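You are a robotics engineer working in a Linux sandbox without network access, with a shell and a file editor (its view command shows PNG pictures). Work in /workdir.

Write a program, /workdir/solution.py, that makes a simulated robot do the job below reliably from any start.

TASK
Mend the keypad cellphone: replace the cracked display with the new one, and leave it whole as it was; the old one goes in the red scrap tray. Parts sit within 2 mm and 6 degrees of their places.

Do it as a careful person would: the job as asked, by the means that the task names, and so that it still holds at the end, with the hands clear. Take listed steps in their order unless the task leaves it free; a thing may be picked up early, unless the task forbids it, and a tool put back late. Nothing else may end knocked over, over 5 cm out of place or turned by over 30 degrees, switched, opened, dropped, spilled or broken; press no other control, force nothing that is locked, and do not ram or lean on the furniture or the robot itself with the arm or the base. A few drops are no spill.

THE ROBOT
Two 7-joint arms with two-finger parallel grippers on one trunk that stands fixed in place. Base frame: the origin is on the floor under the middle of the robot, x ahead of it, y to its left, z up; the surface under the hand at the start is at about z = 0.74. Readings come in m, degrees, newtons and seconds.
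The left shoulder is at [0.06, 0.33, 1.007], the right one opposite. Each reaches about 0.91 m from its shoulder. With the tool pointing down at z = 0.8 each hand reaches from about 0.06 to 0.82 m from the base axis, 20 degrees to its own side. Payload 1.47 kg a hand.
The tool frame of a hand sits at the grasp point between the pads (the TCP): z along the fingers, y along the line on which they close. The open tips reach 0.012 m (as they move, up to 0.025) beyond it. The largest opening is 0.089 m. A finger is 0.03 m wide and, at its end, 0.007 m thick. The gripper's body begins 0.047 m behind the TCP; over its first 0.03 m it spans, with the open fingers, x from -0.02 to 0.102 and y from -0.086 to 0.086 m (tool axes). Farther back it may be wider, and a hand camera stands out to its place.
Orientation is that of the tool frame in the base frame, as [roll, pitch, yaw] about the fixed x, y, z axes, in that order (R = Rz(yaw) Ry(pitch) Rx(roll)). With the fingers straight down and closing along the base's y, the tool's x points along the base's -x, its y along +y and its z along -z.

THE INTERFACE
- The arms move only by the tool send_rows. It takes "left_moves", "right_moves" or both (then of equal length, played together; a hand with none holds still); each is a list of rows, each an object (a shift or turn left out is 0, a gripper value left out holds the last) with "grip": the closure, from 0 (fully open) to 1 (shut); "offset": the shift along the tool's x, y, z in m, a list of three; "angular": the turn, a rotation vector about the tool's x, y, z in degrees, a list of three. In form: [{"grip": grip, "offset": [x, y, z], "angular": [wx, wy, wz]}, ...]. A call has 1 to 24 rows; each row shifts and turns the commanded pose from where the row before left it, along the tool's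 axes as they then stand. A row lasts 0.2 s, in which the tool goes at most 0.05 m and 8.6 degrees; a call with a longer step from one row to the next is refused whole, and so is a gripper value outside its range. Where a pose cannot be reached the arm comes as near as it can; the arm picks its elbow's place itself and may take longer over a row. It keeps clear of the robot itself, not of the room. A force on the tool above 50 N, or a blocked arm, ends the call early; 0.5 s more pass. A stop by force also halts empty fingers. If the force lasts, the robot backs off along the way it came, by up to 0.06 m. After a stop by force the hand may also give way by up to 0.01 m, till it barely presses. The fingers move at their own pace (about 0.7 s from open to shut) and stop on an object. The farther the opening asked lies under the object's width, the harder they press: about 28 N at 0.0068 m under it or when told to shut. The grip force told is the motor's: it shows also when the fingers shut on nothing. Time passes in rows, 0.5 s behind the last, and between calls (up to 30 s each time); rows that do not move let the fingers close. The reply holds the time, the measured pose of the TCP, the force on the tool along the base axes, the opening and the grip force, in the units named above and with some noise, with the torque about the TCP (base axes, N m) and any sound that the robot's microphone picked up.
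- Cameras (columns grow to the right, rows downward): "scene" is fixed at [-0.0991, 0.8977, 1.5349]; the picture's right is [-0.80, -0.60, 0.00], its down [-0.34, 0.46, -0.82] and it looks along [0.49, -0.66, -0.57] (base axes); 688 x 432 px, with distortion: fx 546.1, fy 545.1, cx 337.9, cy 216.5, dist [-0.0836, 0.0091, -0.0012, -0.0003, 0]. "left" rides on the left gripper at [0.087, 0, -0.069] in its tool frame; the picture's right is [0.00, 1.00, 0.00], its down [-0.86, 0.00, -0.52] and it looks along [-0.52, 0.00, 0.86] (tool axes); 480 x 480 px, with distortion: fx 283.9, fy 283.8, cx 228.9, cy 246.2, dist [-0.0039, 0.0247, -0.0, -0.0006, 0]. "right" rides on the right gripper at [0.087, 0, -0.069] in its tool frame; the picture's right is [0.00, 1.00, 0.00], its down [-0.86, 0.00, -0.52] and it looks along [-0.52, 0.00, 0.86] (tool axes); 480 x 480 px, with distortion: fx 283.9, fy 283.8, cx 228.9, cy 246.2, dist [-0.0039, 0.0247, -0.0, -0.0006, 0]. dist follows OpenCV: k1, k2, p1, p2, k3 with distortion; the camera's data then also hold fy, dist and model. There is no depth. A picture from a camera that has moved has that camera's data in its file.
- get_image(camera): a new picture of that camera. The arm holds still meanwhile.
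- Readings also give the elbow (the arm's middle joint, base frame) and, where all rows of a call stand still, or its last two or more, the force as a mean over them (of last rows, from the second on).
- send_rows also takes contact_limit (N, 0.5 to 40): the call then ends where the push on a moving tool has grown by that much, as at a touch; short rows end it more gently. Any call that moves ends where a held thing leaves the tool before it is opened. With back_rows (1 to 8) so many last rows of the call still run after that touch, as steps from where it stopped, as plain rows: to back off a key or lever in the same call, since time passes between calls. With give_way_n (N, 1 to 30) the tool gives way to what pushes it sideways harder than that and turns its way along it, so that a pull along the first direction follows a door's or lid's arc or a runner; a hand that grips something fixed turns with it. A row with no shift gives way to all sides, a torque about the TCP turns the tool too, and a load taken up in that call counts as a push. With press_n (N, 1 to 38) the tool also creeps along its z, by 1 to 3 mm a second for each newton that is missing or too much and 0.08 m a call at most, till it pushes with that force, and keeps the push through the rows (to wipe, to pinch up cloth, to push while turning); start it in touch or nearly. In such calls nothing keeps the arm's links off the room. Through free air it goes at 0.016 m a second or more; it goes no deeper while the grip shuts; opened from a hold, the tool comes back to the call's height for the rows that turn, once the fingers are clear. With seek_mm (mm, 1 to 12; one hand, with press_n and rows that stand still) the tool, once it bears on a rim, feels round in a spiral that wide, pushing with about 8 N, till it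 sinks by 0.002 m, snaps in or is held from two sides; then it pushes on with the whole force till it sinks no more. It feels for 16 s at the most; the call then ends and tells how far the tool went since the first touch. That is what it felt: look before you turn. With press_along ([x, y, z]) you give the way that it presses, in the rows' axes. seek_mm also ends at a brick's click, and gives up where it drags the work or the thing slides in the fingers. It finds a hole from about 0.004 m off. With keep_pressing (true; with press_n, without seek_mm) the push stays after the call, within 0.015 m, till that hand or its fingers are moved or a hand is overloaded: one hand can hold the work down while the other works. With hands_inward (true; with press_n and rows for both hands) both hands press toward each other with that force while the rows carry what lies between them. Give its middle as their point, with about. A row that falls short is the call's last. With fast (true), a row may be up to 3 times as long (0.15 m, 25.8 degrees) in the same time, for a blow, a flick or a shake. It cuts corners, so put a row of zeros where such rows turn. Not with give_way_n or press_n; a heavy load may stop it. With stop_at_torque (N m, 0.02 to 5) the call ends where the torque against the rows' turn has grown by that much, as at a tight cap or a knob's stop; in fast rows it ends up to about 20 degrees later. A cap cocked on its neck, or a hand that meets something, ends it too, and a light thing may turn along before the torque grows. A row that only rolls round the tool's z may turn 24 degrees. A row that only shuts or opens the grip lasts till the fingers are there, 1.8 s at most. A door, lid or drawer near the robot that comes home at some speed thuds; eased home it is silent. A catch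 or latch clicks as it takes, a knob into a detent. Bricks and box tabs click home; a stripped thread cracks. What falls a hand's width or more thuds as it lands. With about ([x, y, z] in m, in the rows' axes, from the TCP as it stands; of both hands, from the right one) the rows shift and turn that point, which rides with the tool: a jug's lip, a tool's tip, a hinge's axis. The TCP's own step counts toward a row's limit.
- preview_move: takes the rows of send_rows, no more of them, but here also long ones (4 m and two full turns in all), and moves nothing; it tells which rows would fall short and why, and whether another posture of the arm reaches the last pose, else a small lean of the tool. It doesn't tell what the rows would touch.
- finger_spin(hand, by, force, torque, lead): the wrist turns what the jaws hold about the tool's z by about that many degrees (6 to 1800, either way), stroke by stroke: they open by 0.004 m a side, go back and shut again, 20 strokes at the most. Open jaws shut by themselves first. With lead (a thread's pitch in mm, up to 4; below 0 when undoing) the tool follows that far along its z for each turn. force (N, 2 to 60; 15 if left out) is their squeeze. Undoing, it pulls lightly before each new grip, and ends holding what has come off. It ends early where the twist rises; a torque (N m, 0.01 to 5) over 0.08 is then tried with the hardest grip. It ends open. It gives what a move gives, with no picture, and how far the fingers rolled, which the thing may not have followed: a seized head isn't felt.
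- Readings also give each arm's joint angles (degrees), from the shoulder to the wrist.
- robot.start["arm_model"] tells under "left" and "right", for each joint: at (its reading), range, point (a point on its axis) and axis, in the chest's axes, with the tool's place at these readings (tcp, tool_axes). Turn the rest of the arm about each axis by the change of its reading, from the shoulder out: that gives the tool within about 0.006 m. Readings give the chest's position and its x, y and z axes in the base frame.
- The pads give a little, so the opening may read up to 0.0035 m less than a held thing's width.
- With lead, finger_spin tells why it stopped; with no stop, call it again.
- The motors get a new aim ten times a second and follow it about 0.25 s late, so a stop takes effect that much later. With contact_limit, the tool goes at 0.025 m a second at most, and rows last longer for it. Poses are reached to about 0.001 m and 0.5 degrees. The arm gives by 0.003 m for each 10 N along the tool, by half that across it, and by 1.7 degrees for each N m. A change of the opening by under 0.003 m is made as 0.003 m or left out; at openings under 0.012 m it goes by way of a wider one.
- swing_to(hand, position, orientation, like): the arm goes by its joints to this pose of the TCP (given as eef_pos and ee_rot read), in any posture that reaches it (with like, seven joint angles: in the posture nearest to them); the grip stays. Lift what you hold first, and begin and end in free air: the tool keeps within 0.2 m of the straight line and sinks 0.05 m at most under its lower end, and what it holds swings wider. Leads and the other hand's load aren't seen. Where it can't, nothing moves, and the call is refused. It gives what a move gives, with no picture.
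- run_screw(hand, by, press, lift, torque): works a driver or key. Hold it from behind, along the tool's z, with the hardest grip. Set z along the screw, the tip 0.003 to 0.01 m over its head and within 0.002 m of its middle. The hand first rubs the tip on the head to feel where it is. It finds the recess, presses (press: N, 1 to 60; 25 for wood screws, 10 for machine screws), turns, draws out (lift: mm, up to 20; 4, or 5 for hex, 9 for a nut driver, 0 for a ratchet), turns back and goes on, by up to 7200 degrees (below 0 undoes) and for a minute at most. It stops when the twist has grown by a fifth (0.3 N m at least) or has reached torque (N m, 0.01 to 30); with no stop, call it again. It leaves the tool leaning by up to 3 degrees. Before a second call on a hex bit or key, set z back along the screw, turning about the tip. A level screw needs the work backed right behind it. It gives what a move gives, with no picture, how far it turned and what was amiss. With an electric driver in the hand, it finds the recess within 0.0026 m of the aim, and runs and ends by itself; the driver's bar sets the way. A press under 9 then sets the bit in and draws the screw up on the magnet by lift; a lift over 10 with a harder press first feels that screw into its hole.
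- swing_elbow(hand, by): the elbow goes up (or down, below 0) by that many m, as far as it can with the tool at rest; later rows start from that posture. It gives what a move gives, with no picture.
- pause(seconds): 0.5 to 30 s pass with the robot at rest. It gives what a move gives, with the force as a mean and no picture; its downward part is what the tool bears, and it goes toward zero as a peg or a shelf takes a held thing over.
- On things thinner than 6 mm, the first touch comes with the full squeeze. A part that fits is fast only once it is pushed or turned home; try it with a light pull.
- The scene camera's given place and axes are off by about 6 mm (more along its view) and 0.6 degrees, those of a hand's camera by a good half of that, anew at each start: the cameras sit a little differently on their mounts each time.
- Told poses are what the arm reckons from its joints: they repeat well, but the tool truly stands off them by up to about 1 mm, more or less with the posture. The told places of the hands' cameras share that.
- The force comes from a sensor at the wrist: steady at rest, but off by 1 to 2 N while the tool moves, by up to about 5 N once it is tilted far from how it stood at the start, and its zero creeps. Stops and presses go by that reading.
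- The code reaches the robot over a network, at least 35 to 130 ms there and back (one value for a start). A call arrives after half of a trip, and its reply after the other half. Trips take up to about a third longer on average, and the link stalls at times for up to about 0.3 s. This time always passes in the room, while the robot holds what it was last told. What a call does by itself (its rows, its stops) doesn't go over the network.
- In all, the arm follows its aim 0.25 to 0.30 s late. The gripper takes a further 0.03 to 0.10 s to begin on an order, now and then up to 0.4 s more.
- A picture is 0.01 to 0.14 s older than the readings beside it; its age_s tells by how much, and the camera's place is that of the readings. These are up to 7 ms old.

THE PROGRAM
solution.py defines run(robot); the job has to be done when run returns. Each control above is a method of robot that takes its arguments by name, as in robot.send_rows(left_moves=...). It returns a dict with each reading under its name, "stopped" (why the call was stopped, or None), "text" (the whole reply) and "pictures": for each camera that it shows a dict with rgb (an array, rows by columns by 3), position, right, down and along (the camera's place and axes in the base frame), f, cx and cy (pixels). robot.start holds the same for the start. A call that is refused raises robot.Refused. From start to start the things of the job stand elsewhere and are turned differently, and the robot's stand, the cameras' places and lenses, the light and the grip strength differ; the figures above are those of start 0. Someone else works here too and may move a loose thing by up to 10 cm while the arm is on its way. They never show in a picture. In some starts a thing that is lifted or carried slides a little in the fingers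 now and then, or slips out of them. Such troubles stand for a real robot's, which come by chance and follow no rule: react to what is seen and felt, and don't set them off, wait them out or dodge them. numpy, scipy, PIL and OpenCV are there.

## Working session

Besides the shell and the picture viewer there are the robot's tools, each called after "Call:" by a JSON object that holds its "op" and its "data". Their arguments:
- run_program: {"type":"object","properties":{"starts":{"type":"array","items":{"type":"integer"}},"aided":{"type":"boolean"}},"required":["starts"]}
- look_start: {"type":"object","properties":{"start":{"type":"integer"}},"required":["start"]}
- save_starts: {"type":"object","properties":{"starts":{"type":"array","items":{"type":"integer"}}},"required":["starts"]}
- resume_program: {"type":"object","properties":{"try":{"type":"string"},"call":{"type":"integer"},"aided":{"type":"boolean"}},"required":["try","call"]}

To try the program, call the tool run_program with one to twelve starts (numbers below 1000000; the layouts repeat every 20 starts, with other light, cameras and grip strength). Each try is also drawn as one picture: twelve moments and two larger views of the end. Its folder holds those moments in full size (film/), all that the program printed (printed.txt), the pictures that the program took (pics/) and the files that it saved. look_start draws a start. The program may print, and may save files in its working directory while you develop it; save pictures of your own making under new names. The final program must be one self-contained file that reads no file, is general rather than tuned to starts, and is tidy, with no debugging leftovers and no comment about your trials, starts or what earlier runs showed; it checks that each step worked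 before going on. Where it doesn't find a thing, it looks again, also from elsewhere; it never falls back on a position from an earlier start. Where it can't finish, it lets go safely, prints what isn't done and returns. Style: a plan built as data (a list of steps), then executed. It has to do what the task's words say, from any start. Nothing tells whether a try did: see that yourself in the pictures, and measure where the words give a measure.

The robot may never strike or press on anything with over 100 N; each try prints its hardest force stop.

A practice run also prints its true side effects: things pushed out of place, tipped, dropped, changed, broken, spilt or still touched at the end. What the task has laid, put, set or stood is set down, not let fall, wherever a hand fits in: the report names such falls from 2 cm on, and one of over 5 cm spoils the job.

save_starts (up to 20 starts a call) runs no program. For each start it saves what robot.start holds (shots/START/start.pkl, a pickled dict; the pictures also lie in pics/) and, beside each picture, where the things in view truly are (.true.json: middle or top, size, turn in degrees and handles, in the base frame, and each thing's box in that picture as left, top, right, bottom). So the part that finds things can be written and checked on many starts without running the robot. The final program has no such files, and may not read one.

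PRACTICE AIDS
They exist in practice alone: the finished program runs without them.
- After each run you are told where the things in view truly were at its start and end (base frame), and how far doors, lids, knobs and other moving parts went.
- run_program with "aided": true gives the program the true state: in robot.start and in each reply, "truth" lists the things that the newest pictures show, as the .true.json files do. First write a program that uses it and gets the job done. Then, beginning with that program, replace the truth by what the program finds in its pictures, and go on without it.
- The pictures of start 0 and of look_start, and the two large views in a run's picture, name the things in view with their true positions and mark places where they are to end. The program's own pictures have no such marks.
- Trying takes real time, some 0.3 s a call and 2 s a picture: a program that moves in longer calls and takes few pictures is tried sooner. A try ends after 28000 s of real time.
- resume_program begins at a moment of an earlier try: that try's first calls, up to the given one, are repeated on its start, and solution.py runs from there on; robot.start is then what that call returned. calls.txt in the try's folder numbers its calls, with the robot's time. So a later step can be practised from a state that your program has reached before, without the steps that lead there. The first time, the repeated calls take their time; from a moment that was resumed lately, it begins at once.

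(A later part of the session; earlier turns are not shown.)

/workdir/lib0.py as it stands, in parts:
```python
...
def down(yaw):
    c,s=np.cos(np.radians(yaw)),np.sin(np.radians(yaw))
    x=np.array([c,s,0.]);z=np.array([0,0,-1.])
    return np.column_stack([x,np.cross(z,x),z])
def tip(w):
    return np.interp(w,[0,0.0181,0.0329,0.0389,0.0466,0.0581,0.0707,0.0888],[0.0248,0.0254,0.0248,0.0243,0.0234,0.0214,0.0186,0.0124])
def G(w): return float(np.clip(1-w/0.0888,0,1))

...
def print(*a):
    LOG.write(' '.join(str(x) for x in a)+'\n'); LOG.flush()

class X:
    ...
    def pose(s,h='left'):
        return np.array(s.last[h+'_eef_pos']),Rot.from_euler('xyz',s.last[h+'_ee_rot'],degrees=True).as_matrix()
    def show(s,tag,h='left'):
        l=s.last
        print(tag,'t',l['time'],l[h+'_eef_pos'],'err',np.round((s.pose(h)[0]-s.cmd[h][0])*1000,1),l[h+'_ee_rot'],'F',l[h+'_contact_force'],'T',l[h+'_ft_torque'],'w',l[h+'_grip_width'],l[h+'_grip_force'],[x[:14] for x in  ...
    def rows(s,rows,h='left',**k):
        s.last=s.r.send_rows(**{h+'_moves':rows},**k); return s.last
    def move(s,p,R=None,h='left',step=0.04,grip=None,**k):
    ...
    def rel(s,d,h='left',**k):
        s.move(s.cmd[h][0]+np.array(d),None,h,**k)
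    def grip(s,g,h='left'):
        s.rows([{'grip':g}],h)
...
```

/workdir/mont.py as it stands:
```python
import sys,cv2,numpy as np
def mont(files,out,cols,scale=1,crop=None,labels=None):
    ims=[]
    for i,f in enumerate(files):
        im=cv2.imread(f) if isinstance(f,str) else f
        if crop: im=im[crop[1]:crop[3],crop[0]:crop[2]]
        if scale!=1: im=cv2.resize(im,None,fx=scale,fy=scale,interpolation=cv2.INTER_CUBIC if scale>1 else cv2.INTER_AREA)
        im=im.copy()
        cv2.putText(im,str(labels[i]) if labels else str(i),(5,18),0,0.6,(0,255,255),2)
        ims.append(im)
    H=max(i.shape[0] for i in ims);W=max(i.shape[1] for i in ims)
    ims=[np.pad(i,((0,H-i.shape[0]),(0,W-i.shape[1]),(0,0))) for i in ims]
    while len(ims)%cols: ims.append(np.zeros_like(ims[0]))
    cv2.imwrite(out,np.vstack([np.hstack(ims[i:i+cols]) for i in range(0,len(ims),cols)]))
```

```bash
cd /workdir; cat lib0.py > solution.py; cat >> solution.py <<'E'

def run(robot):
    x=X(robot)
    rng=np.random.default_rng(0)
    x.move([0.25,-0.42,1.07],h='right')
    R=down(-90)
    def err():
        p,Rm=x.pose(); return np.r_[(p-T)*1000,np.degrees(Rot.from_matrix(Rm@R.T).as_rotvec())]
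    res={}
    for k in range(10):
        T=np.array([0.45,0.03,0.85])+rng.uniform(-1,1,3)*[0.1,0.1,0.0]
        x.move(T+[0,0,0.02],R); x.move(T,R,step=0.005); res.setdefault('plain',[]).append(err())
        x.rows([{}]*3); res.setdefault('still',[]).append(err())
        e=err()[:3]/1000
        x.move(T-e+[0,0,0.005],R); x.move(T-e,R,step=0.005); res.setdefault('redo',[]).append(err())
        # dither
        x.move(T,R)
        pts=[np.array([1,1,1])*a*0.001 for a in [1.5,-1.2,0.9,-0.7,0.5,-0.35,0.2,-0.1,0]]
        pts=[np.zeros(3)]+pts
        x.rows([{'offset':(b-a).tolist()} for a,b in zip(pts,pts[1:])]); res.setdefault('dither',[]).append(err())
        pts=[np.zeros(3)]+[np.array([np.cos(i*1.6),np.sin(i*1.6),0])*0.002*(1-i/14) for i in range(15)]
        x.rows([{'offset':(b-a).tolist()} for a,b in zip(pts,pts[1:])]); res.setdefault('spiral',[]).append(err())
        for j in range(4):
            e=err()[:3]/1000
            x.rel(-0.6*e); res.setdefault('int%d'%j,[]).append(err())
    np.set_printoptions(precision=2,suppress=True,linewidth=150)
    for k,v in res.items():
        v=np.array(v); print(k,'mean',v.mean(0),'std',v.std(0),'max',abs(v).max(0))
E
```

```text
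(no output)
```

Call:
{"op": "run_program", "data": {"starts": [0]}}

```text
start 0: the program ran to its end; ended at 165 s after 121 calls; force stops 0; side effects: none; picture: runs/013_start0/film.png
truly, at the start (base frame, m): new display middle [0.343, 0.19, 0.755], turned -85.0 degrees; steel display retainer middle [0.458, 0.043, 0.775], turned -90.0 degrees; blue keypad cover middle [0.458, 0.017, 0.777], turned -90.0 degrees; cracked display middle [0.458, 0.043, 0.775], turned -90.0 degrees; red scrap tray top [0.463, -0.151, 0.744], turned -90.0 degrees; red scrap tray middle [0.463, -0.151, 0.752], turned -90.0 degrees; small parts board middle [0.415, 0.196, 0.746], turned -85.0 degrees; screen spray bottle middle [0.473, 0.33, 0.797], turned -90.0 degrees; teal spray cap middle [0.328, 0.332, 0.758], turned 90.0 degrees; black spray nozzle middle [0.393, 0.335, 0.748], turned 90.0 degrees; keypad cellphone leaflet middle [0.696, 0.097, 0.873], turned -89.0 degrees
truly, at the end (base frame, m): new display middle [0.343, 0.19, 0.755], turned -85.0 degrees; blue keypad cover middle [0.458, 0.017, 0.777], turned -90.0 degrees; cracked display middle [0.458, 0.043, 0.775], turned -90.0 degrees; red scrap tray top [0.463, -0.151, 0.744], turned -90.0 degrees; keypad cellphone leaflet middle [0.696, 0.097, 0.873], turned -89.0 degrees; small parts board middle [0.415, 0.196, 0.746], turned -85.0 degrees; red scrap tray middle [0.463, -0.151, 0.752], turned -90.0 degrees; screen spray bottle middle [0.473, 0.33, 0.797], turned -90.0 degrees; black spray nozzle middle [0.393, 0.335, 0.748], turned 90.0 degrees; teal spray cap middle [0.328, 0.332, 0.758], turned 90.0 degrees
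```

```bash
cd /workdir; cat runs/013_start0/log.txt
```

```text
plain mean [ 0.64 -0.   -0.71  0.02  0.12 -0.02] std [0.56 0.23 0.41 0.04 0.04 0.18] max [1.62 0.48 1.2  0.1  0.2  0.3 ]
still mean [ 0.63 -0.05 -0.49  0.    0.1  -0.02] std [0.46 0.21 0.4  0.   0.   0.18] max [1.52 0.38 1.3  0.   0.1  0.3 ]
redo mean [-0.1   0.16 -0.07  0.01  0.11 -0.02] std [0.28 0.27 0.36 0.03 0.03 0.18] max [0.64 0.49 0.6  0.1  0.2  0.3 ]
dither mean [ 0.7   0.18 -0.57  0.    0.1  -0.03] std [0.54 0.2  0.26 0.   0.   0.18] max [1.53 0.56 0.9  0.   0.1  0.3 ]
spiral mean [ 0.76  0.3  -0.65  0.    0.1  -0.02] std [0.57 0.2  0.27 0.   0.   0.18] max [1.73 0.7  1.2  0.   0.1  0.3 ]
int0 mean [ 0.07  0.06 -0.45  0.    0.1  -0.02] std [0.4  0.34 0.33 0.   0.   0.18] max [0.72 0.69 0.9  0.   0.1  0.3 ]
int1 mean [ 0.1  -0.    0.09  0.    0.1  -0.04] std [0.3  0.43 0.39 0.   0.   0.17] max [0.59 1.01 0.5  0.   0.1  0.3 ]
int2 mean [ 0.18 -0.03 -0.15  0.01  0.1  -0.03] std [0.24 0.39 0.45 0.03 0.   0.18] max [0.59 0.69 0.8  0.1  0.1  0.3 ]
int3 mean [ 0.15 -0.15  0.04  0.    0.1  -0.02] std [0.59 0.29 0.49 0.   0.   0.18] max [1.17 0.67 0.9  0.   0.1  0.3 ]
```

```bash
cd /workdir; cat lib0.py > aided.py; cat >> aided.py <<'E'

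def run(robot):
    x=X(robot); cnt=[0]
    def pic(tag):
        cnt[0]+=1; x.pic('%02d_%s'%(cnt[0],tag))
    def tr(name):
        for src in (x.g,x.last,robot.start):
            for t in src.get('truth') or []:
                if name in t['name'] and 'centre' in t: return t
    def rel(name):
        t=tr(name); p,R=x.pose()
        print('   REL',name,np.round(R.T@(np.array(t['centre'])-p)*1000,1),'yaw',t['yaw'],x.last['left_ee_rot'][2],'tilt',t['tilt'],'w',x.last['left_grip_width'],'t',x.last['time'])
    def mv(p,R=None,**k):
        x.move(p,R,**k)
        ex=[l for l in x.last['text'].split('\n') if not l.startswith(('left','right','chest','time','stops so'))]
        if ex and not (k.get('contact_limit') and 'as much as' in ex[0]): print('   NOTE',ex)
    def fine(p,R,tol=0.0004):
        p=np.array(p); mv(p,R,step=0.01)
        for i in range(5):
            e=x.pose()[0]-p
            if abs(e).max()<tol: break
            x.rel(-0.7*e); x.cmd['left']=(p,R)
    def touch(d=0.012):
        mv(x.cmd['left'][0]-[0,0,d],step=0.001,contact_limit=2); return x.pose()[0][2]
    def press(fmax,zmin):
        rad=x.cmd['left'][0][:2]-[0.06,0.33]; rad/=np.linalg.norm(rad)
        for i in range(16):
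            F=np.array(x.last['left_contact_force'])
            x.rel([*(F[:2]*0.0002-rad*0.0007),-0.002],step=0.001)
            F=x.last['left_contact_force']
            if 'heard' in x.last['text'] or F[2]>fmax or x.pose()[0][2]<zmin: break
        print('   PRESS',F,x.pose()[0][2],'heard' in x.last['text'],x.last['left_grip_width'])
        return 'heard' in x.last['text']
    x.g=robot.start
    c=tr('cover'); yaw=c['yaw']; R=down(yaw); U=R[:,0]; V=R[:,1]*np.sign(-R[0,1])
    C=np.array(c['centre'])*[1,1,0]; D=np.array(tr('cracked')['centre'])*[1,1,0]; Z=np.array([0,0,1.])
    x.move([0.25,-0.42,1.07],h='right')
    mv(C+Z*1.0-0.05*U,R); pic('over')
    mv(C+Z*0.87-0.02*U,R); pic('cal')
    mv(C+Z*0.84,down(yaw-60)); pic('cal')
    mv(C+Z*0.84,down(yaw+45)); pic('cal')
    mv(C+Z*0.83-0.04*U,R); pic('cal')
    W={'cover':0.047,'retainer':0.039,'cracked':0.033,'new':0.033}
    def pick(name,dz,pull=False):
        print('PICK',name)
        w=W[name]
        for k in range(2):
            t=tr(name); P=np.array(t['centre'])*[1,1,0]; Rp=down(t['yaw']); zb=t['foot_top_z'][0]
            mv([*x.cmd['left'][0][:2],max(0.82,x.cmd['left'][0][2])])
            mv(P+Z*(zb+0.058)-0.03*Rp[:,0],Rp,grip=G(w+0.009)); pic('look_'+name)
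            if np.allclose(tr(name)['centre'],t['centre'],atol=0.003): break
            print('   MOVED',t,tr(name))
        mv(P+Z*(zb+0.04),Rp)
        fine(P+Z*(zb+dz+tip(w)),Rp); pic('pre_'+name)
        x.grip(G(w-0.008)); pic('grip_'+name); rel(name); g=x.pose()[0]
        if pull:
            for i in range(8):
                x.rel([0,0,0.003],step=0.001); F=x.last['left_contact_force']
                if 'heard' in x.last['text'] or x.pose()[0][2]>g[2]+0.003: break
                F0=F; print('   pull',F)
        mv([*x.cmd['left'][0][:2],0.812],step=0.01); pic('held_'+name); rel(name)
        return g
    def put(name,P,Rp,z):
        mv(P+Z*0.812,Rp,step=0.02); pic('held_'+name); rel(name)
        mv(P+Z*(z+0.006+0.025),Rp,step=0.01); touch(); rel(name)
        x.grip(G(W[name]+0.009)); mv(P+Z*0.82,Rp,step=0.02); pic('put_'+name)
    def seat(name,g):
        mv([*g[:2],0.812],R,step=0.02); pic('held_'+name); rel(name)
        fine(g+Z*0.006,R,0.0003); pic('hover_'+name); rel(name)
        z=touch(); print('   touch',z-g[2]); pic('touch_'+name)
        if name!='new': ok=press(19,g[2]-0.0005)
        mv([*g[:2],x.pose()[0][2]],R)
        x.grip(G(W[name]+0.009)); mv(g+Z*0.015,R)
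        if name!='new' and not ok:
            x.grip(G(0.023)); touch(0.02); press(38,0); mv(g+Z*0.015,R)
        mv([*(g-0.03*U)[:2],0.831],R,grip=G(W[name]+0.009)); pic('done_'+name); print('   DONE',tr(name))
    gc=pick('cover',0.0015,True); put('cover',C+0.16*V+0.02*U,R,0.74)
    gr=pick('retainer',0.001,True); put('retainer',D+0.08*V+0.03*U,R,0.74)
    gd=pick('cracked',0.0016)
    t=tr('tray'); put('cracked',np.array(t['centre'])*[1,1,0],down(t['yaw']),0.744)
    pick('new',0.001); seat('new',gd)
    pick('retainer',0.001); seat('retainer',gr)
    pick('cover',0.0015); seat('cover',gc)
    mv(C+Z*0.95-0.05*U,R); pic('end')
E
cp aided.py solution.py
```

```text
(no output)
```

Call:
{"op": "run_program", "data": {"starts": [1,2,3,4,5,6], "aided": true}}

```text
start 1: the program ran to its end; ended at 183 s after 183 calls; force stops 0; side effects: none; picture: runs/014_start1/film.png
truly, at the start (base frame, m): new display middle [0.489, 0.165, 0.755], turned -90.0 degrees; steel display retainer middle [0.558, -0.007, 0.775], turned -90.0 degrees; blue keypad cover middle [0.558, -0.033, 0.777], turned -90.0 degrees; cracked display middle [0.558, -0.007, 0.775], turned -90.0 degrees; red scrap tray top [0.563, -0.201, 0.744], turned -90.0 degrees; teal spray cap middle [0.428, 0.282, 0.758], turned 90.0 degrees; red scrap tray middle [0.563, -0.201, 0.752], turned -90.0 degrees; small parts board middle [0.561, 0.165, 0.746], turned -90.0 degrees; screen spray bottle middle [0.573, 0.28, 0.797], turned -90.0 degrees; black spray nozzle middle [0.493, 0.285, 0.748], turned 90.0 degrees; keypad cellphone leaflet middle [0.82, -0.012, 0.873], turned -100.0 degrees
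truly, at the end (base frame, m): new display middle [0.493, 0.164, 0.755], turned -90.0 degrees; steel display retainer middle [0.558, -0.007, 0.775], turned -90.0 degrees; blue keypad cover middle [0.558, -0.033, 0.777], turned -90.0 degrees; cracked display middle [0.558, -0.007, 0.775], turned -90.0 degrees; red scrap tray top [0.563, -0.201, 0.744], turned -90.0 degrees; small parts board middle [0.561, 0.165, 0.746], turned -90.0 degrees; keypad cellphone leaflet middle [0.82, -0.012, 0.873], turned -100.0 degrees; red scrap tray middle [0.563, -0.201, 0.752], turned -90.0 degrees; screen spray bottle middle [0.573, 0.28, 0.797], turned -90.0 degrees; black spray nozzle middle [0.493, 0.285, 0.748], turned 90.0 degrees; teal spray cap middle [0.428, 0.282, 0.758], turned 90.0 degrees

start 2: the program ran to its end; ended at 197 s after 200 calls; force stops 2, the hardest at 50 N; side effects: none; picture: runs/014_start2/film.png
truly, at the start (base frame, m): new display middle [0.639, 0.175, 0.755], turned -133.0 degrees; steel display retainer middle [0.602, -0.046, 0.775], turned -135.0 degrees; blue keypad cover middle [0.583, -0.064, 0.777], turned -135.0 degrees; cracked display middle [0.602, -0.046, 0.775], turned -135.0 degrees; red scrap tray top [0.468, -0.187, 0.744], turned -135.0 degrees; red scrap tray middle [0.468, -0.187, 0.752], turned -135.0 degrees; small parts board middle [0.691, 0.126, 0.746], turned -133.0 degrees; teal spray cap middle [0.714, 0.25, 0.758], turned 45.0 degrees; keypad cellphone leaflet middle [0.761, -0.265, 0.873], turned -142.0 degrees; black spray nozzle middle [0.762, 0.206, 0.748], turned 45.0 degrees
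truly, at the end (base frame, m): new display middle [0.575, -0.016, 0.748], turned -136.0 degrees; steel display retainer middle [0.566, -0.014, 0.749], turned -137.0 degrees; blue keypad cover middle [0.583, -0.064, 0.777], turned -135.0 degrees; cracked display middle [0.602, -0.046, 0.775], turned -135.0 degrees; red scrap tray top [0.468, -0.187, 0.744], turned -135.0 degrees; small parts board middle [0.691, 0.126, 0.746], turned -133.0 degrees; keypad cellphone leaflet middle [0.761, -0.265, 0.873], turned -142.0 degrees; red scrap tray middle [0.468, -0.187, 0.752], turned -135.0 degrees; screen spray bottle middle [0.815, 0.146, 0.797], turned -135.0 degrees; black spray nozzle middle [0.762, 0.206, 0.748], turned 45.0 degrees; teal spray cap middle [0.714, 0.25, 0.758], turned 45.0 degrees

start 3: the program ran to its end; ended at 214 s after 204 calls; force stops 1, the hardest at 50 N; side effects: none; picture: runs/014_start3/film.png
truly, at the start (base frame, m): new display middle [0.354, 0.187, 0.755], turned -93.0 degrees; steel display retainer middle [0.408, 0.043, 0.775], turned -90.0 degrees; blue keypad cover middle [0.408, 0.017, 0.777], turned -90.0 degrees; cracked display middle [0.408, 0.043, 0.775], turned -90.0 degrees; red scrap tray top [0.413, -0.151, 0.744], turned -90.0 degrees; screen spray bottle middle [0.423, 0.33, 0.797], turned -90.0 degrees; small parts board middle [0.425, 0.183, 0.746], turned -93.0 degrees; red scrap tray middle [0.413, -0.151, 0.752], turned -90.0 degrees; black spray nozzle middle [0.343, 0.335, 0.748], turned 90.0 degrees; teal spray cap middle [0.278, 0.332, 0.758], turned 90.0 degrees; keypad cellphone leaflet middle [0.664, 0.081, 0.873], turned -92.0 degrees
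truly, at the end (base frame, m): new display middle [0.357, 0.187, 0.755], turned -93.0 degrees; steel display retainer middle [0.311, 0.013, 0.742], turned -91.0 degrees; blue keypad cover middle [0.262, -0.002, 0.744], turned -89.0 degrees; cracked display middle [0.408, 0.043, 0.775], turned -90.0 degrees; red scrap tray top [0.413, -0.151, 0.744], turned -90.0 degrees; small parts board middle [0.425, 0.183, 0.746], turned -93.0 degrees; keypad cellphone leaflet middle [0.664, 0.081, 0.873], turned -92.0 degrees; red scrap tray middle [0.413, -0.151, 0.752], turned -90.0 degrees; screen spray bottle middle [0.423, 0.33, 0.797], turned -90.0 degrees; black spray nozzle middle [0.343, 0.335, 0.748], turned 90.0 degrees; teal spray cap middle [0.278, 0.332, 0.758], turned 90.0 degrees

start 4: the program ran to its end; ended at 182 s after 185 calls; force stops 0; side effects: none; picture: runs/014_start4/film.png
truly, at the start (base frame, m): new display middle [0.355, 0.175, 0.755], turned -88.0 degrees; steel display retainer middle [0.508, 0.043, 0.775], turned -90.0 degrees; blue keypad cover middle [0.508, 0.017, 0.777], turned -90.0 degrees; cracked display middle [0.508, 0.043, 0.775], turned -90.0 degrees; red scrap tray top [0.513, -0.151, 0.744], turned -90.0 degrees; small parts board middle [0.427, 0.178, 0.746], turned -88.0 degrees; screen spray bottle middle [0.523, 0.33, 0.797], turned -90.0 degrees; teal spray cap middle [0.378, 0.332, 0.758], turned 90.0 degrees; black spray nozzle middle [0.443, 0.335, 0.748], turned 90.0 degrees; red scrap tray middle [0.513, -0.151, 0.752], turned -90.0 degrees; keypad cellphone leaflet middle [0.758, 0.036, 0.873], turned -86.0 degrees
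truly, at the end (base frame, m): new display middle [0.359, 0.175, 0.755], turned -88.0 degrees; steel display retainer middle [0.401, -0.051, 0.742], turned -81.0 degrees; blue keypad cover middle [0.508, 0.017, 0.777], turned -90.0 degrees; cracked display middle [0.508, 0.044, 0.775], turned -90.0 degrees; red scrap tray top [0.513, -0.151, 0.744], turned -90.0 degrees; small parts board middle [0.427, 0.178, 0.746], turned -88.0 degrees; keypad cellphone leaflet middle [0.758, 0.036, 0.873], turned -86.0 degrees; red scrap tray middle [0.513, -0.151, 0.752], turned -90.0 degrees; screen spray bottle middle [0.523, 0.33, 0.797], turned -90.0 degrees; black spray nozzle middle [0.443, 0.335, 0.748], turned 90.0 degrees

start 5: the program ran to its end; ended at 203 s after 199 calls; force stops 0; side effects: none; picture: runs/014_start5/film.png
truly, at the start (base frame, m): new display middle [0.323, 0.197, 0.755], turned -85.0 degrees; steel display retainer middle [0.408, 0.043, 0.775], turned -90.0 degrees; blue keypad cover middle [0.408, 0.017, 0.777], turned -90.0 degrees; cracked display middle [0.408, 0.043, 0.775], turned -90.0 degrees; red scrap tray top [0.413, -0.151, 0.744], turned -90.0 degrees; red scrap tray middle [0.413, -0.151, 0.752], turned -90.0 degrees; screen spray bottle middle [0.423, 0.33, 0.797], turned -90.0 degrees; small parts board middle [0.395, 0.204, 0.746], turned -85.0 degrees; keypad cellphone leaflet middle [0.67, 0.01, 0.873], turned -85.0 degrees; black spray nozzle middle [0.343, 0.335, 0.748], turned 90.0 degrees; teal spray cap middle [0.278, 0.332, 0.758], turned 90.0 degrees
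truly, at the end (base frame, m): new display middle [0.407, 0.046, 0.779], turned -88.0 degrees; steel display retainer middle [0.409, 0.045, 0.779], turned -88.0 degrees; blue keypad cover middle [0.421, 0.018, 0.779], turned -81.0 degrees; cracked display middle [0.394, 0.044, 0.776], turned -93.0 degrees; red scrap tray top [0.413, -0.151, 0.744], turned -90.0 degrees; small parts board middle [0.395, 0.204, 0.746], turned -85.0 degrees; keypad cellphone leaflet middle [0.67, 0.01, 0.873], turned -85.0 degrees; red scrap tray middle [0.413, -0.151, 0.752], turned -90.0 degrees; screen spray bottle middle [0.423, 0.33, 0.797], turned -90.0 degrees; black spray nozzle middle [0.343, 0.335, 0.748], turned 90.0 degrees; teal spray cap middle [0.278, 0.332, 0.758], turned 90.0 degrees

start 6: the program ran to its end; ended at 182 s after 191 calls; force stops 0; side effects: none; picture: runs/014_start6/film.png
truly, at the start (base frame, m): new display middle [0.297, 0.115, 0.755], turned -73.0 degrees; steel display retainer middle [0.408, -0.007, 0.775], turned -90.0 degrees; blue keypad cover middle [0.408, -0.033, 0.777], turned -90.0 degrees; cracked display middle [0.408, -0.007, 0.775], turned -90.0 degrees; red scrap tray top [0.413, -0.201, 0.744], turned -90.0 degrees; screen spray bottle middle [0.423, 0.28, 0.797], turned -90.0 degrees; red scrap tray middle [0.413, -0.201, 0.752], turned -90.0 degrees; small parts board middle [0.366, 0.136, 0.746], turned -73.0 degrees; black spray nozzle middle [0.343, 0.285, 0.748], turned 90.0 degrees; keypad cellphone leaflet middle [0.65, 0.043, 0.873], turned -92.0 degrees; teal spray cap middle [0.278, 0.282, 0.758], turned 90.0 degrees
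truly, at the end (base frame, m): new display middle [0.408, -0.007, 0.775], turned -90.0 degrees; steel display retainer middle [0.408, -0.007, 0.775], turned -90.0 degrees; blue keypad cover middle [0.408, -0.033, 0.777], turned -90.0 degrees; cracked display middle [0.414, -0.201, 0.746], turned -90.0 degrees; red scrap tray top [0.413, -0.201, 0.744], turned -90.0 degrees; small parts board middle [0.366, 0.136, 0.746], turned -73.0 degrees; keypad cellphone leaflet middle [0.65, 0.043, 0.873], turned -92.0 degrees; red scrap tray middle [0.413, -0.201, 0.752], turned -90.0 degrees; screen spray bottle middle [0.423, 0.28, 0.797], turned -90.0 degrees; black spray nozzle middle [0.343, 0.285, 0.748], turned 90.0 degrees; teal spray cap middle [0.278, 0.282, 0.758], turned 90.0 degrees
```

```bash
cd /workdir; cat runs/014_start1/log.txt | cut -c1-170; for i in runs/01[5-9]*; do echo $i; grep -E "NOTE|MOVED|PRESS|DONE|touch" $i/log.txt | sed "s/'size[^]]*\],//; s/, 'box.*//" | cut -c1-260; done
```

```text
PICK cover
   REL cover [-0.1  0.1 21.1] yaw -90.0 -90.0 tilt 0 w 0.0469 t 21.2
   pull [3.0, -2.0, -6.2]
   pull [5.0, -3.7, -10.9]
   pull [7.6, -5.5, -16.1]
   REL cover [-0.7  0.  21.5] yaw -90.0 -90.0 tilt 0 w 0.0469 t 27.7
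   REL cover [ 0.2  0.5 21.9] yaw -90.0 -90.0 tilt 0 w 0.0469 t 30.2
   REL cover [ -0.8   0.3 -25.7] yaw -90.0 -90.1 tilt 0 w 0.0469 t 34.3
PICK retainer
   REL retainer [-0.6  0.2 22.8] yaw -90.0 -90.0 tilt 0 w 0.0388 t 45.8
   pull [2.7, -1.8, -6.0]
   pull [5.2, -3.5, -11.3]
   REL retainer [-1.2  0.1 22.3] yaw -90.0 -90.0 tilt 0 w 0.0388 t 50.9
   REL retainer [-0.4 -0.2 22.2] yaw -90.0 -90.0 tilt 0 w 0.0388 t 52.6
   REL retainer [ -0.8   0.5 -25.4] yaw -90.0 -90.1 tilt 0 w 0.0388 t 56.8
PICK cracked
   REL cracked [-1.1 -4.3 25.8] yaw -90.0 -90.2 tilt 7 w 0.0241 t 67.2
   NOTE ['stopped in row 2 (left hand): the held thing left the tool; the commanded pose is now the measured one']
   REL cracked [-0.6 -0.5 36.8] yaw -90.0 -90.3 tilt 1 w 0.0255 t 68.6
   REL cracked [-184.5    2.7   37.1] yaw -90.0 -90.3 tilt 0 w 0.0255 t 71.3
   REL cracked [-184.1    3.1   -5.8] yaw -90.0 -90.3 tilt 0 w 0.0255 t 75.6
PICK new
   REL new [ 0.5 -3.5 25.1] yaw -90.0 -90.3 tilt 9 w 0.0248 t 88.9
   REL new [ 1.4 -4.1 57.6] yaw -90.0 -90.3 tilt 0 w 0.0248 t 90.3
   REL new [-172.3   62.3   57.4] yaw -90.0 -90.3 tilt 0 w 0.0248 t 93.1
   REL new [-171.8   62.6   53.7] yaw -90.0 -90.3 tilt 0 w 0.0248 t 94.8
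   touch -0.0010999999999999899
   DONE {'name': 'new display', 'centre': [0.493, 0.164, 0.755], 'size': [0.04, 0.033, 0.004], 'yaw': -90.0, 'tilt': 0, 'foot_top_z': [0.753, 0.757]}
PICK retainer
   REL retainer [ 0.3  0.1 23.7] yaw -90.0 -90.3 tilt 0 w 0.0388 t 107.7
   REL retainer [ 0.1 -0.  23.6] yaw -90.0 -90.3 tilt 0 w 0.0388 t 109.4
   REL retainer [-0.2 -0.  23.6] yaw -90.0 -90.3 tilt 0 w 0.0388 t 111.1
   REL retainer [-0.2  0.5 23.5] yaw -90.0 -90.3 tilt 0 w 0.0388 t 116.1
   touch 0.0040999999999999925
   PRESS [1.0, 0.5, 13.7] 0.7983 True 0.0388
   DONE {'name': 'steel display retainer', 'centre': [0.558, -0.007, 0.775], 'size': [0.046, 0.039, 0.005], 'yaw': -90.0, 'tilt': 0, 'foot_top_z': [0.773, 0.778]}
PICK cover
   REL cover [-0.2 -0.2 20.7] yaw -90.0 -90.3 tilt 0 w 0.0469 t 139.3
   REL cover [-0.2 -0.4 20.6] yaw -90.0 -90.3 tilt 0 w 0.0469 t 141.0
   REL cover [ 0.4 -0.1 21.3] yaw -90.0 -90.3 tilt 0 w 0.0469 t 143.5
   REL cover [ 0.   0.6 21.8] yaw -90.0 -90.3 tilt 0 w 0.0469 t 148.4
   touch 0.0010999999999999899
   PRESS [-0.3, 1.3, 20.0] 0.7986 False 0.0469
   PRESS [-0.9, 0.1, 20.8] 0.8041 True 0.0258
   NOTE ['stopped in row 1 (left hand): the held thing left the tool; the commanded pose is now the measured one']
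   DONE {'name': 'blue keypad cover', 'centre': [0.558, -0.033, 0.777], 'size': [0.112, 0.047, 0.007], 'yaw': -90.0, 'tilt': 0, 'foot_top_z': [0.773, 0.78]}
runs/01[5-9]*grep: runs/01[5-9]*/log.txt: No such file or directory
```

```bash
cd /workdir; for i in 2 3 4 5 6; do echo == $i; grep -vE "DONE|pull" runs/014_start$i/log.txt | sed "s/; the commanded pose is now the measured one//; s/stopped in row//; s/(left hand)//; s/   REL//; s/yaw//" | cut -c1-110 | awk '/^PICK/{printf "\n%s:",$2; n=0; next} /NOTE|PRESS|MOVED|touch/{printf " {%s}",$0; next} {n++; if(n<=3) {$1=""; sub(/ t [0-9.]*$/,""); printf " |%s",$0}}' | tr -s ' '; echo; done
```

```text
== 2

cover: | [-0. 0.4 21.3] -135.0 -135.0 tilt 0 w 0.0467 | [-0.2 -0.5 21.8] -135.0 -135.0 tilt 0 w 0.0467 | [ 0.1 -0.3 22.2] -135.0 -135.0 tilt 0 w 0.0467
retainer: | [ 0.2 -0.3 24. ] -135.0 -135.0 tilt 0 w 0.0387 | [ 0.2 -0.3 24.1] -135.0 -135.0 tilt 0 w 0.0387 | [ 0.7 -0.2 24. ] -135.0 -135.0 tilt 0 w 0.0387
cracked: | [ 0.1 -4.8 26.4] -135.0 -134.9 tilt 6 w 0.0213 | [ 0.1 -3. 40. ] -135.0 -135.0 tilt 0 w 0.0253 | [-193.5 1.4 39.4] -135.0 -134.9 tilt 0 w 0.0253
new: | [ 0.2 0.7 23.8] -133.0 -133.1 tilt 0 w 0.0333 | [ 0.4 -0.1 23.6] -133.0 -133.1 tilt 0 w 0.0333 | [ 0.5 -0.3 24.4] -135.0 -135.1 tilt 0 w 0.0328 { touch -0.00029999999999996696}
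retainer: | [ 0.4 0.1 23.5] -135.0 -135.1 tilt 0 w 0.0387 | [ 0.2 0.4 23.9] -135.0 -135.1 tilt 0 w 0.0387 | [ 0.6 -0.1 23.1] -135.0 -135.1 tilt 0 w 0.0387 { touch 0.006099999999999994} { PRESS [0.1, -1.0, 20.0] 0.8031 False 0.0387} { PRESS [-1.7, 0.4, 16.1] 0.8074 False 0.0235}
cover: | [ 0.1 0.2 21.1] -135.0 -135.2 tilt 0 w 0.0467 | [ 0.3 -0.1 21.7] -135.0 -135.2 tilt 0 w 0.0467 | [ 0.2 0.1 21.3] -135.0 -135.1 tilt 0 w 0.0467 { touch 0.0011999999999999789} { PRESS [1.3, -0.7, 16.7] 0.7975 True 0.0467}
== 3

cover: | [ 0.7 0.6 21. ] -90.0 -90.1 tilt 0 w 0.0473 | [ 1. 0.9 21.1] -90.0 -90.1 tilt 0 w 0.0473 { NOTE [' 9 : the held thing left the tool']} | [ -0. -12.9 67.9] -88.0 -90.1 tilt 0 w 0.0379
retainer: | [ 0.3 0.8 23.9] -90.0 -90.0 tilt 0 w 0.0389 | [ 0.5 1.1 24.2] -90.0 -90.0 tilt 0 w 0.0389 { NOTE [' 5 : the held thing left the tool']} | [-0.2 9.4 70.3] -92.0 -90.0 tilt 0 w 0.0305
cracked: | [-0.2 -2.6 27.3] -90.0 -90.0 tilt 0 w 0.0247 | [-0.8 -2.8 39.4] -90.0 -90.1 tilt 0 w 0.0247 | [-194.5 2.1 39.3] -90.0 -90.1 tilt 0 w 0.0247
new: | [-0.5 -4.2 22.6] -93.0 -93.1 tilt 24 w 0.0252 | [-0.2 -3.4 57.3] -93.0 -93.1 tilt 0 w 0.0247 | [-144. 48.4 57.3] -93.0 -90.1 tilt 0 w 0.0247 { touch -0.00040000000000006697}
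retainer: | [-2.1 2.5 27.3] -91.0 -90.3 tilt 0 w 0.0276 { NOTE [' 3 : the held thing left the tool']} | [ 0.1 1. 41.6] -91.0 -90.0 tilt 0 w 0.0305 | [30.6 99.4 69.6] -91.0 -90.1 tilt 0 w 0.0305 { touch 0.0026999999999999247} { PRESS [-5.7, 3.8, 19.6] 0.8006 False 0.0293} { NOTE [' 1 : the held thing left the tool']} { PRESS [-4.4, 1.0, 41.7] 0.8002 False 0.024} { NOTE [' 1 : the held thing left the tool']}
cover: | [ 0.7 -1. 24.9] -88.0 -88.1 tilt 4 w 0.0408 { NOTE [' 3 : the held thing left the tool']} | [ 1.4 -4.2 40.3] -89.0 -88.0 tilt 0 w 0.0389 | [ 20.2 144.7 68.9] -89.0 -89.8 tilt 0 w 0.0389 { touch 0.0015999999999999348} { PRESS [-0.4, -0.6, 8.9] 0.7967 False 0.048} { PRESS [-3.0, 2.1, 41.1] 0.8006 False 0.0216} { NOTE [' 1 : the held thing left the tool']}
== 4

cover: | [ 0.1 0.8 20.9] -90.0 -90.1 tilt 0 w 0.0473 | [ 0. 0.6 21.7] -90.0 -90.1 tilt 0 w 0.0473 | [-0.2 0.1 21.6] -90.0 -90.1 tilt 0 w 0.0469
retainer: | [ 0.1 0.6 23.6] -90.0 -90.0 tilt 0 w 0.0388 | [ 0.2 1.1 23.3] -90.0 -90.0 tilt 0 w 0.0388 | [-0. 1. 22.7] -90.0 -90.0 tilt 0 w 0.0388
cracked: | [-0.9 -3.3 27.6] -90.0 -90.1 tilt 0 w 0.0252 | [-0.3 -3.4 39.4] -90.0 -90.1 tilt 0 w 0.0252 | [-194. 1.8 39.3] -90.0 -90.1 tilt 0 w 0.0252
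new: | [-0.1 -5.9 20.6] -88.0 -88.0 tilt 36 w 0.0255 | [ 0.3 -4. 57.3] -88.0 -88.1 tilt 0 w 0.0252 | [-133.3 144.8 58.6] -88.0 -89.9 tilt 0 w 0.0252 { touch -0.0005999999999999339}
retainer: | [64.1 27. 23.5] -81.0 -90.0 tilt 0 w 0.0313 | [63.9 27.3 69.7] -81.0 -90.0 tilt 0 w 0.0313 | [ 93.1 107.4 69.5] -81.0 -90.0 tilt 0 w 0.0313 { touch 0.0027000000000000357} { PRESS [-4.5, 1.2, 18.7] 0.7979 False 0.0326} { NOTE [' 1 : the held thing left the tool']} { PRESS [-2.1, 0.5, 38.2] 0.8006 False 0.0224} { NOTE [' 2 : the held thing left the tool']}
cover: | [ 0.2 1.2 21. ] -90.0 -90.1 tilt 0 w 0.0473 | [ 0.2 0.6 21.1] -90.0 -90.1 tilt 0 w 0.0473 | [ 0.9 1.2 21.4] -90.0 -90.1 tilt 0 w 0.0473 { touch 0.0027999999999999137} { PRESS [-0.4, 0.2, 16.5] 0.7978 True 0.0469}
== 5

cover: | [ 0.1 -0.1 20.8] -90.0 -90.1 tilt 0 w 0.0468 | [ 0.4 -0.4 21.6] -90.0 -90.0 tilt 0 w 0.0468 | [-0.4 -0.4 21. ] -90.0 -90.1 tilt 0 w 0.0468
retainer: | [ 0.3 0.1 23.2] -90.0 -90.0 tilt 0 w 0.0387 | [ 0.4 -0.3 22.9] -90.0 -90.0 tilt 0 w 0.0387 | [ 0.3 0.3 22.4] -90.0 -90.1 tilt 0 w 0.0387
cracked: | [-0.3 -3.1 26.7] -90.0 -90.3 tilt 0 w 0.0247 { NOTE [' 2 : the held thing left the tool']} | [ 1.1 -2.7 28.6] -90.0 -90.1 tilt 15 w 0.0252 | [-195.4 5.9 36.3] -94.0 -90.1 tilt 3 w 0.0247
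new: | [-0.2 0.2 23.7] -85.0 -85.1 tilt 0 w 0.0328 | [ 0.1 -0.5 24. ] -85.0 -85.1 tilt 0 w 0.0328 | [ 0.2 -0. 23.2] -90.0 -90.0 tilt 0 w 0.0328 { touch 0.0013000000000000789}
retainer: | [ 0.3 0.3 23.8] -90.0 -90.0 tilt 0 w 0.0387 | [ 0.9 0.1 23.1] -90.0 -90.0 tilt 0 w 0.0387 | [ 0.5 0.7 23.2] -90.0 -90.0 tilt 0 w 0.0387 { touch 0.008099999999999996} { PRESS [-1.8, 2.1, 22.4] 0.8005 False 0.0393} { PRESS [-2.1, 0.7, 40.8] 0.804 False 0.0208}
cover: | [-0.4 0.4 21. ] -90.0 -90.1 tilt 0 w 0.0468 | [-0.8 -0.2 21.2] -90.0 -90.1 tilt 0 w 0.0468 | [-0.6 -0.3 21.3] -90.0 -90.1 tilt 0 w 0.0468 { touch 0.007300000000000084} { PRESS [-0.4, 1.0, 20.0] 0.8047 False 0.0468} { PRESS [-1.6, 1.2, 38.8] 0.8067 False 0.0252}
== 6

cover: | [ 0.6 0.6 21.6] -90.0 -90.1 tilt 0 w 0.0473 | [ 0.5 0.7 22.4] -90.0 -90.2 tilt 0 w 0.0473 | [ 0.1 0.6 21.2] -90.0 -90.2 tilt 0 w 0.0473
retainer: | [-0.5 0.5 23.5] -90.0 -90.1 tilt 0 w 0.0387 | [-0.7 0.9 22.9] -90.0 -90.1 tilt 0 w 0.0387 | [-0.8 0.8 23.2] -90.0 -90.1 tilt 0 w 0.0387
cracked: | [-0.4 0.6 24.9] -90.0 -90.2 tilt 0 w 0.0328 | [-0.1 0.3 25.4] -90.0 -90.1 tilt 0 w 0.0328 | [-0.7 0.6 26. ] -90.0 -90.2 tilt 0 w 0.0328
new: | [-0.9 0.3 23.6] -73.0 -73.1 tilt 0 w 0.0328 | [-0.7 0.6 24. ] -73.0 -73.1 tilt 0 w 0.0328 | [-0.3 0.5 24.1] -90.0 -90.2 tilt 0 w 0.0328 { touch 0.0}
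retainer: | [-0.3 0.7 23.3] -90.0 -90.1 tilt 0 w 0.0387 | [-0.3 0.9 22.5] -90.0 -90.1 tilt 0 w 0.0387 | [ 0.3 0.3 23.4] -90.0 -90.1 tilt 0 w 0.0387 { touch 0.0015000000000000568} { PRESS [-2.1, 1.0, 20.9] 0.7984 False 0.0387} { PRESS [-3.3, 0.3, 25.7] 0.8021 True 0.0235} { NOTE [' 1 : the held thing left the tool']}
cover: | [-0.1 0.9 20.6] -90.0 -90.1 tilt 0 w 0.0473 | [ 0.1 -0.1 21.2] -90.0 -90.1 tilt 0 w 0.0473 | [-0. 0.2 21.1] -90.0 -90.1 tilt 0 w 0.0473 { touch 0.000500000000000056} { PRESS [0.6, 0.8, 20.9] 0.7975 True 0.0469}
```

```bash
cd /workdir; python3 -c "
from mont import *
import glob
fs=[]
for s,n in [(1,'cracked'),(3,'cracked'),(1,'new'),(4,'new')]:
    for k in ['pre','grip']: fs.append(glob.glob(f'runs/014_start{s}/*_{k}_{n}.png')[0])
mont(fs,'my/a.png',4,2.6,crop=(135,220,315,380))
import pickle
for f in fs:
    d=pickle.load(open(f[:-4]+'.pkl','rb')); print(f,d['left_pos'],d['left_rot'],d['left_w'])
"; grep -n "grip_cracked" -r runs/014_start1/calls.txt | head -2; ls runs/014_start1/*.png | head -30 | xargs -n1 basename | tr '\n' ' '
```

```text
runs/014_start1/19_pre_cracked.png [0.5578, -0.0067, 0.7995] [180.0, 0.1, -90.1] 0.0422
runs/014_start1/20_grip_cracked.png [0.5548, -0.0081, 0.8028] [179.7, 0.1, -90.2] 0.0241
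runs/014_start3/19_pre_cracked.png [0.4082, 0.0429, 0.7995] [-179.9, 0.1, -90.0] 0.0425
runs/014_start3/20_grip_cracked.png [0.4055, 0.0428, 0.8023] [179.8, 0.0, -90.0] 0.0247
runs/014_start1/25_pre_new.png [0.489, 0.1647, 0.7796] [179.8, 0.0, -90.3] 0.0415
runs/014_start1/26_grip_new.png [0.4895, 0.1646, 0.7811] [180.0, -0.1, -90.3] 0.0248
runs/014_start4/25_pre_new.png [0.355, 0.1748, 0.779] [179.8, 0.1, -88.1] 0.0422
runs/014_start4/26_grip_new.png [0.3561, 0.1747, 0.7806] [-179.9, 0.1, -88.0] 0.0255
01_over.png 02_cal.png 03_cal.png 04_cal.png 05_cal.png 06_look_cover.png 07_pre_cover.png 08_grip_cover.png 09_held_cover.png 10_held_cover.png 11_put_cover.png 12_look_retainer.png 13_pre_retainer.png 14_grip_retainer.png 15_held_retainer.png 16_held_retainer.png 17_put_retainer.png 18_look_cracked.png 19_pre_cracked.png 20_grip_cracked.png 21_held_cracked.png 22_held_cracked.png 23_put_cracked.png 24_look_new.png 25_pre_new.png 26_grip_new.png 27_held_new.png 28_held_new.png 29_hover_new.png 30_touch_new.png 
```

View /workdir/my/a.png

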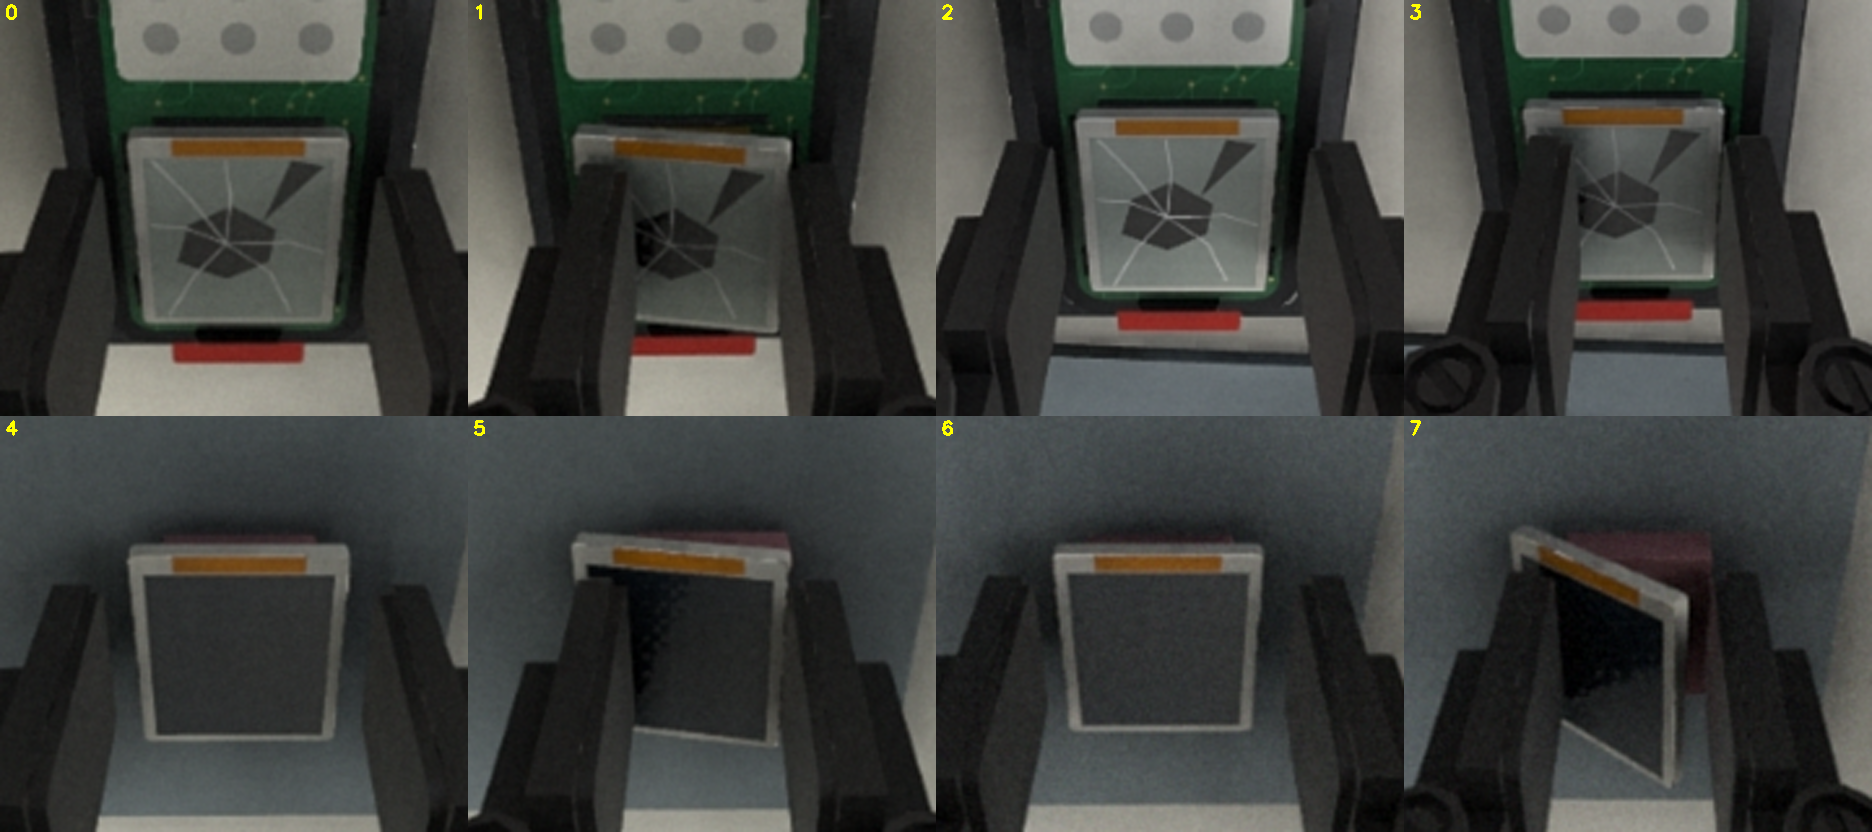

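```bash
cd /workdir; grep -n get_image runs/014_start1/calls.txt | sed -n '12p;18p' ; cat lib0.py > solution.py; cat >> solution.py <<'E'

def run(robot):
    x=X(robot)
    R=down(-90); P=np.array([0.558,-0.007])
    def fine(p,tol=0.0003):
        p=np.array(p); x.move(p,R,step=0.01)
        for i in range(6):
            e=x.pose()[0]-p
            if abs(e).max()<tol: break
            x.rel(-0.7*e); x.cmd['left']=(p,R)
    def touch(d=0.012):
        x.move(x.cmd['left'][0]-[0,0,d],step=0.001,contact_limit=2); return x.pose()[0][2]
    x.move([*P,0.81],R,grip=G(0.033))
    # tool +y is base -x
    for name,dx in [('both',0),('fingerL(-y)',-0.038),('fingerR(+y)',0.038),('fingerL(-y)',-0.038),('fingerR(+y)',0.038)]:
        x.move([P[0]+dx,P[1],0.806],R); z=touch(); print(name,'tip %.4f'%(z-tip(0.033)),x.last['left_ee_rot'],x.last['left_ft_torque']); x.rel([0,0,0.006])
        if name=='both': top=z-tip(0.033)
    x.move([*P,0.81],R,grip=G(0.047))
    x.move([*P,0.801],R); z=touch(); print('rim tip %.4f'%(z-tip(0.047)))
    for ov in [3.5,3,2.5,2,1.5,1]:
        x.move([*P,0.808],R,grip=G(0.047)); fine([*P,top-ov/1000+tip(0.039)])
        z=x.pose()[0][2]; x.grip(G(0.032)); x.show('overlap %.1f'%((top-z+tip(0.039))*1000))
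        x.grip(G(0.047))
    # each finger over the outer edge of the retainer
    for s in (1,-1):
      for off in [0.003,0.002,0.0015,0.001,0.0005,0,-0.0005]:
        x.move([P[0],P[1],0.808],R,grip=G(0.06))
        fine([P[0]+s*(0.03-0.0195+off),P[1],0.803]); z=touch(0.008)
        print('side',s,'on by %.1f'%(((x.pose()[0][0]-P[0])*s-0.03+0.0195)*1000),'tip %.4f'%(z-tip(0.06)),x.last['left_contact_force']); x.rel([0,0,0.006])
E
```

```text
36:36 39.1 s get_image
58:58 62.1 s get_image
```

Call:
{"op": "resume_program", "data": {"try": "014_start1", "call": 36}}

```text
start 1: the program ran to its end; ended at 215 s after 170 calls; force stops 0; side effects: none; picture: runs/015_start1/film.png
truly, at the start (base frame, m): new display middle [0.489, 0.165, 0.755], turned -90.0 degrees; steel display retainer middle [0.558, -0.007, 0.775], turned -90.0 degrees; blue keypad cover middle [0.558, -0.033, 0.777], turned -90.0 degrees; cracked display middle [0.558, -0.007, 0.775], turned -90.0 degrees; red scrap tray top [0.563, -0.201, 0.744], turned -90.0 degrees; teal spray cap middle [0.428, 0.282, 0.758], turned 90.0 degrees; red scrap tray middle [0.563, -0.201, 0.752], turned -90.0 degrees; small parts board middle [0.561, 0.165, 0.746], turned -90.0 degrees; screen spray bottle middle [0.573, 0.28, 0.797], turned -90.0 degrees; black spray nozzle middle [0.493, 0.285, 0.748], turned 90.0 degrees; keypad cellphone leaflet middle [0.82, -0.012, 0.873], turned -100.0 degrees
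truly, at the end (base frame, m): new display middle [0.489, 0.165, 0.755], turned -90.0 degrees; steel display retainer middle [0.558, -0.007, 0.775], turned -90.0 degrees; blue keypad cover middle [0.397, -0.052, 0.744], turned -90.0 degrees; cracked display middle [0.558, -0.007, 0.775], turned -90.0 degrees; red scrap tray top [0.563, -0.201, 0.744], turned -90.0 degrees; small parts board middle [0.561, 0.165, 0.746], turned -90.0 degrees; red scrap tray middle [0.563, -0.201, 0.752], turned -90.0 degrees; keypad cellphone leaflet middle [0.82, -0.012, 0.873], turned -100.0 degrees; screen spray bottle middle [0.573, 0.28, 0.797], turned -90.0 degrees; black spray nozzle middle [0.493, 0.285, 0.748], turned 90.0 degrees; teal spray cap middle [0.428, 0.282, 0.758], turned 90.0 degrees
```

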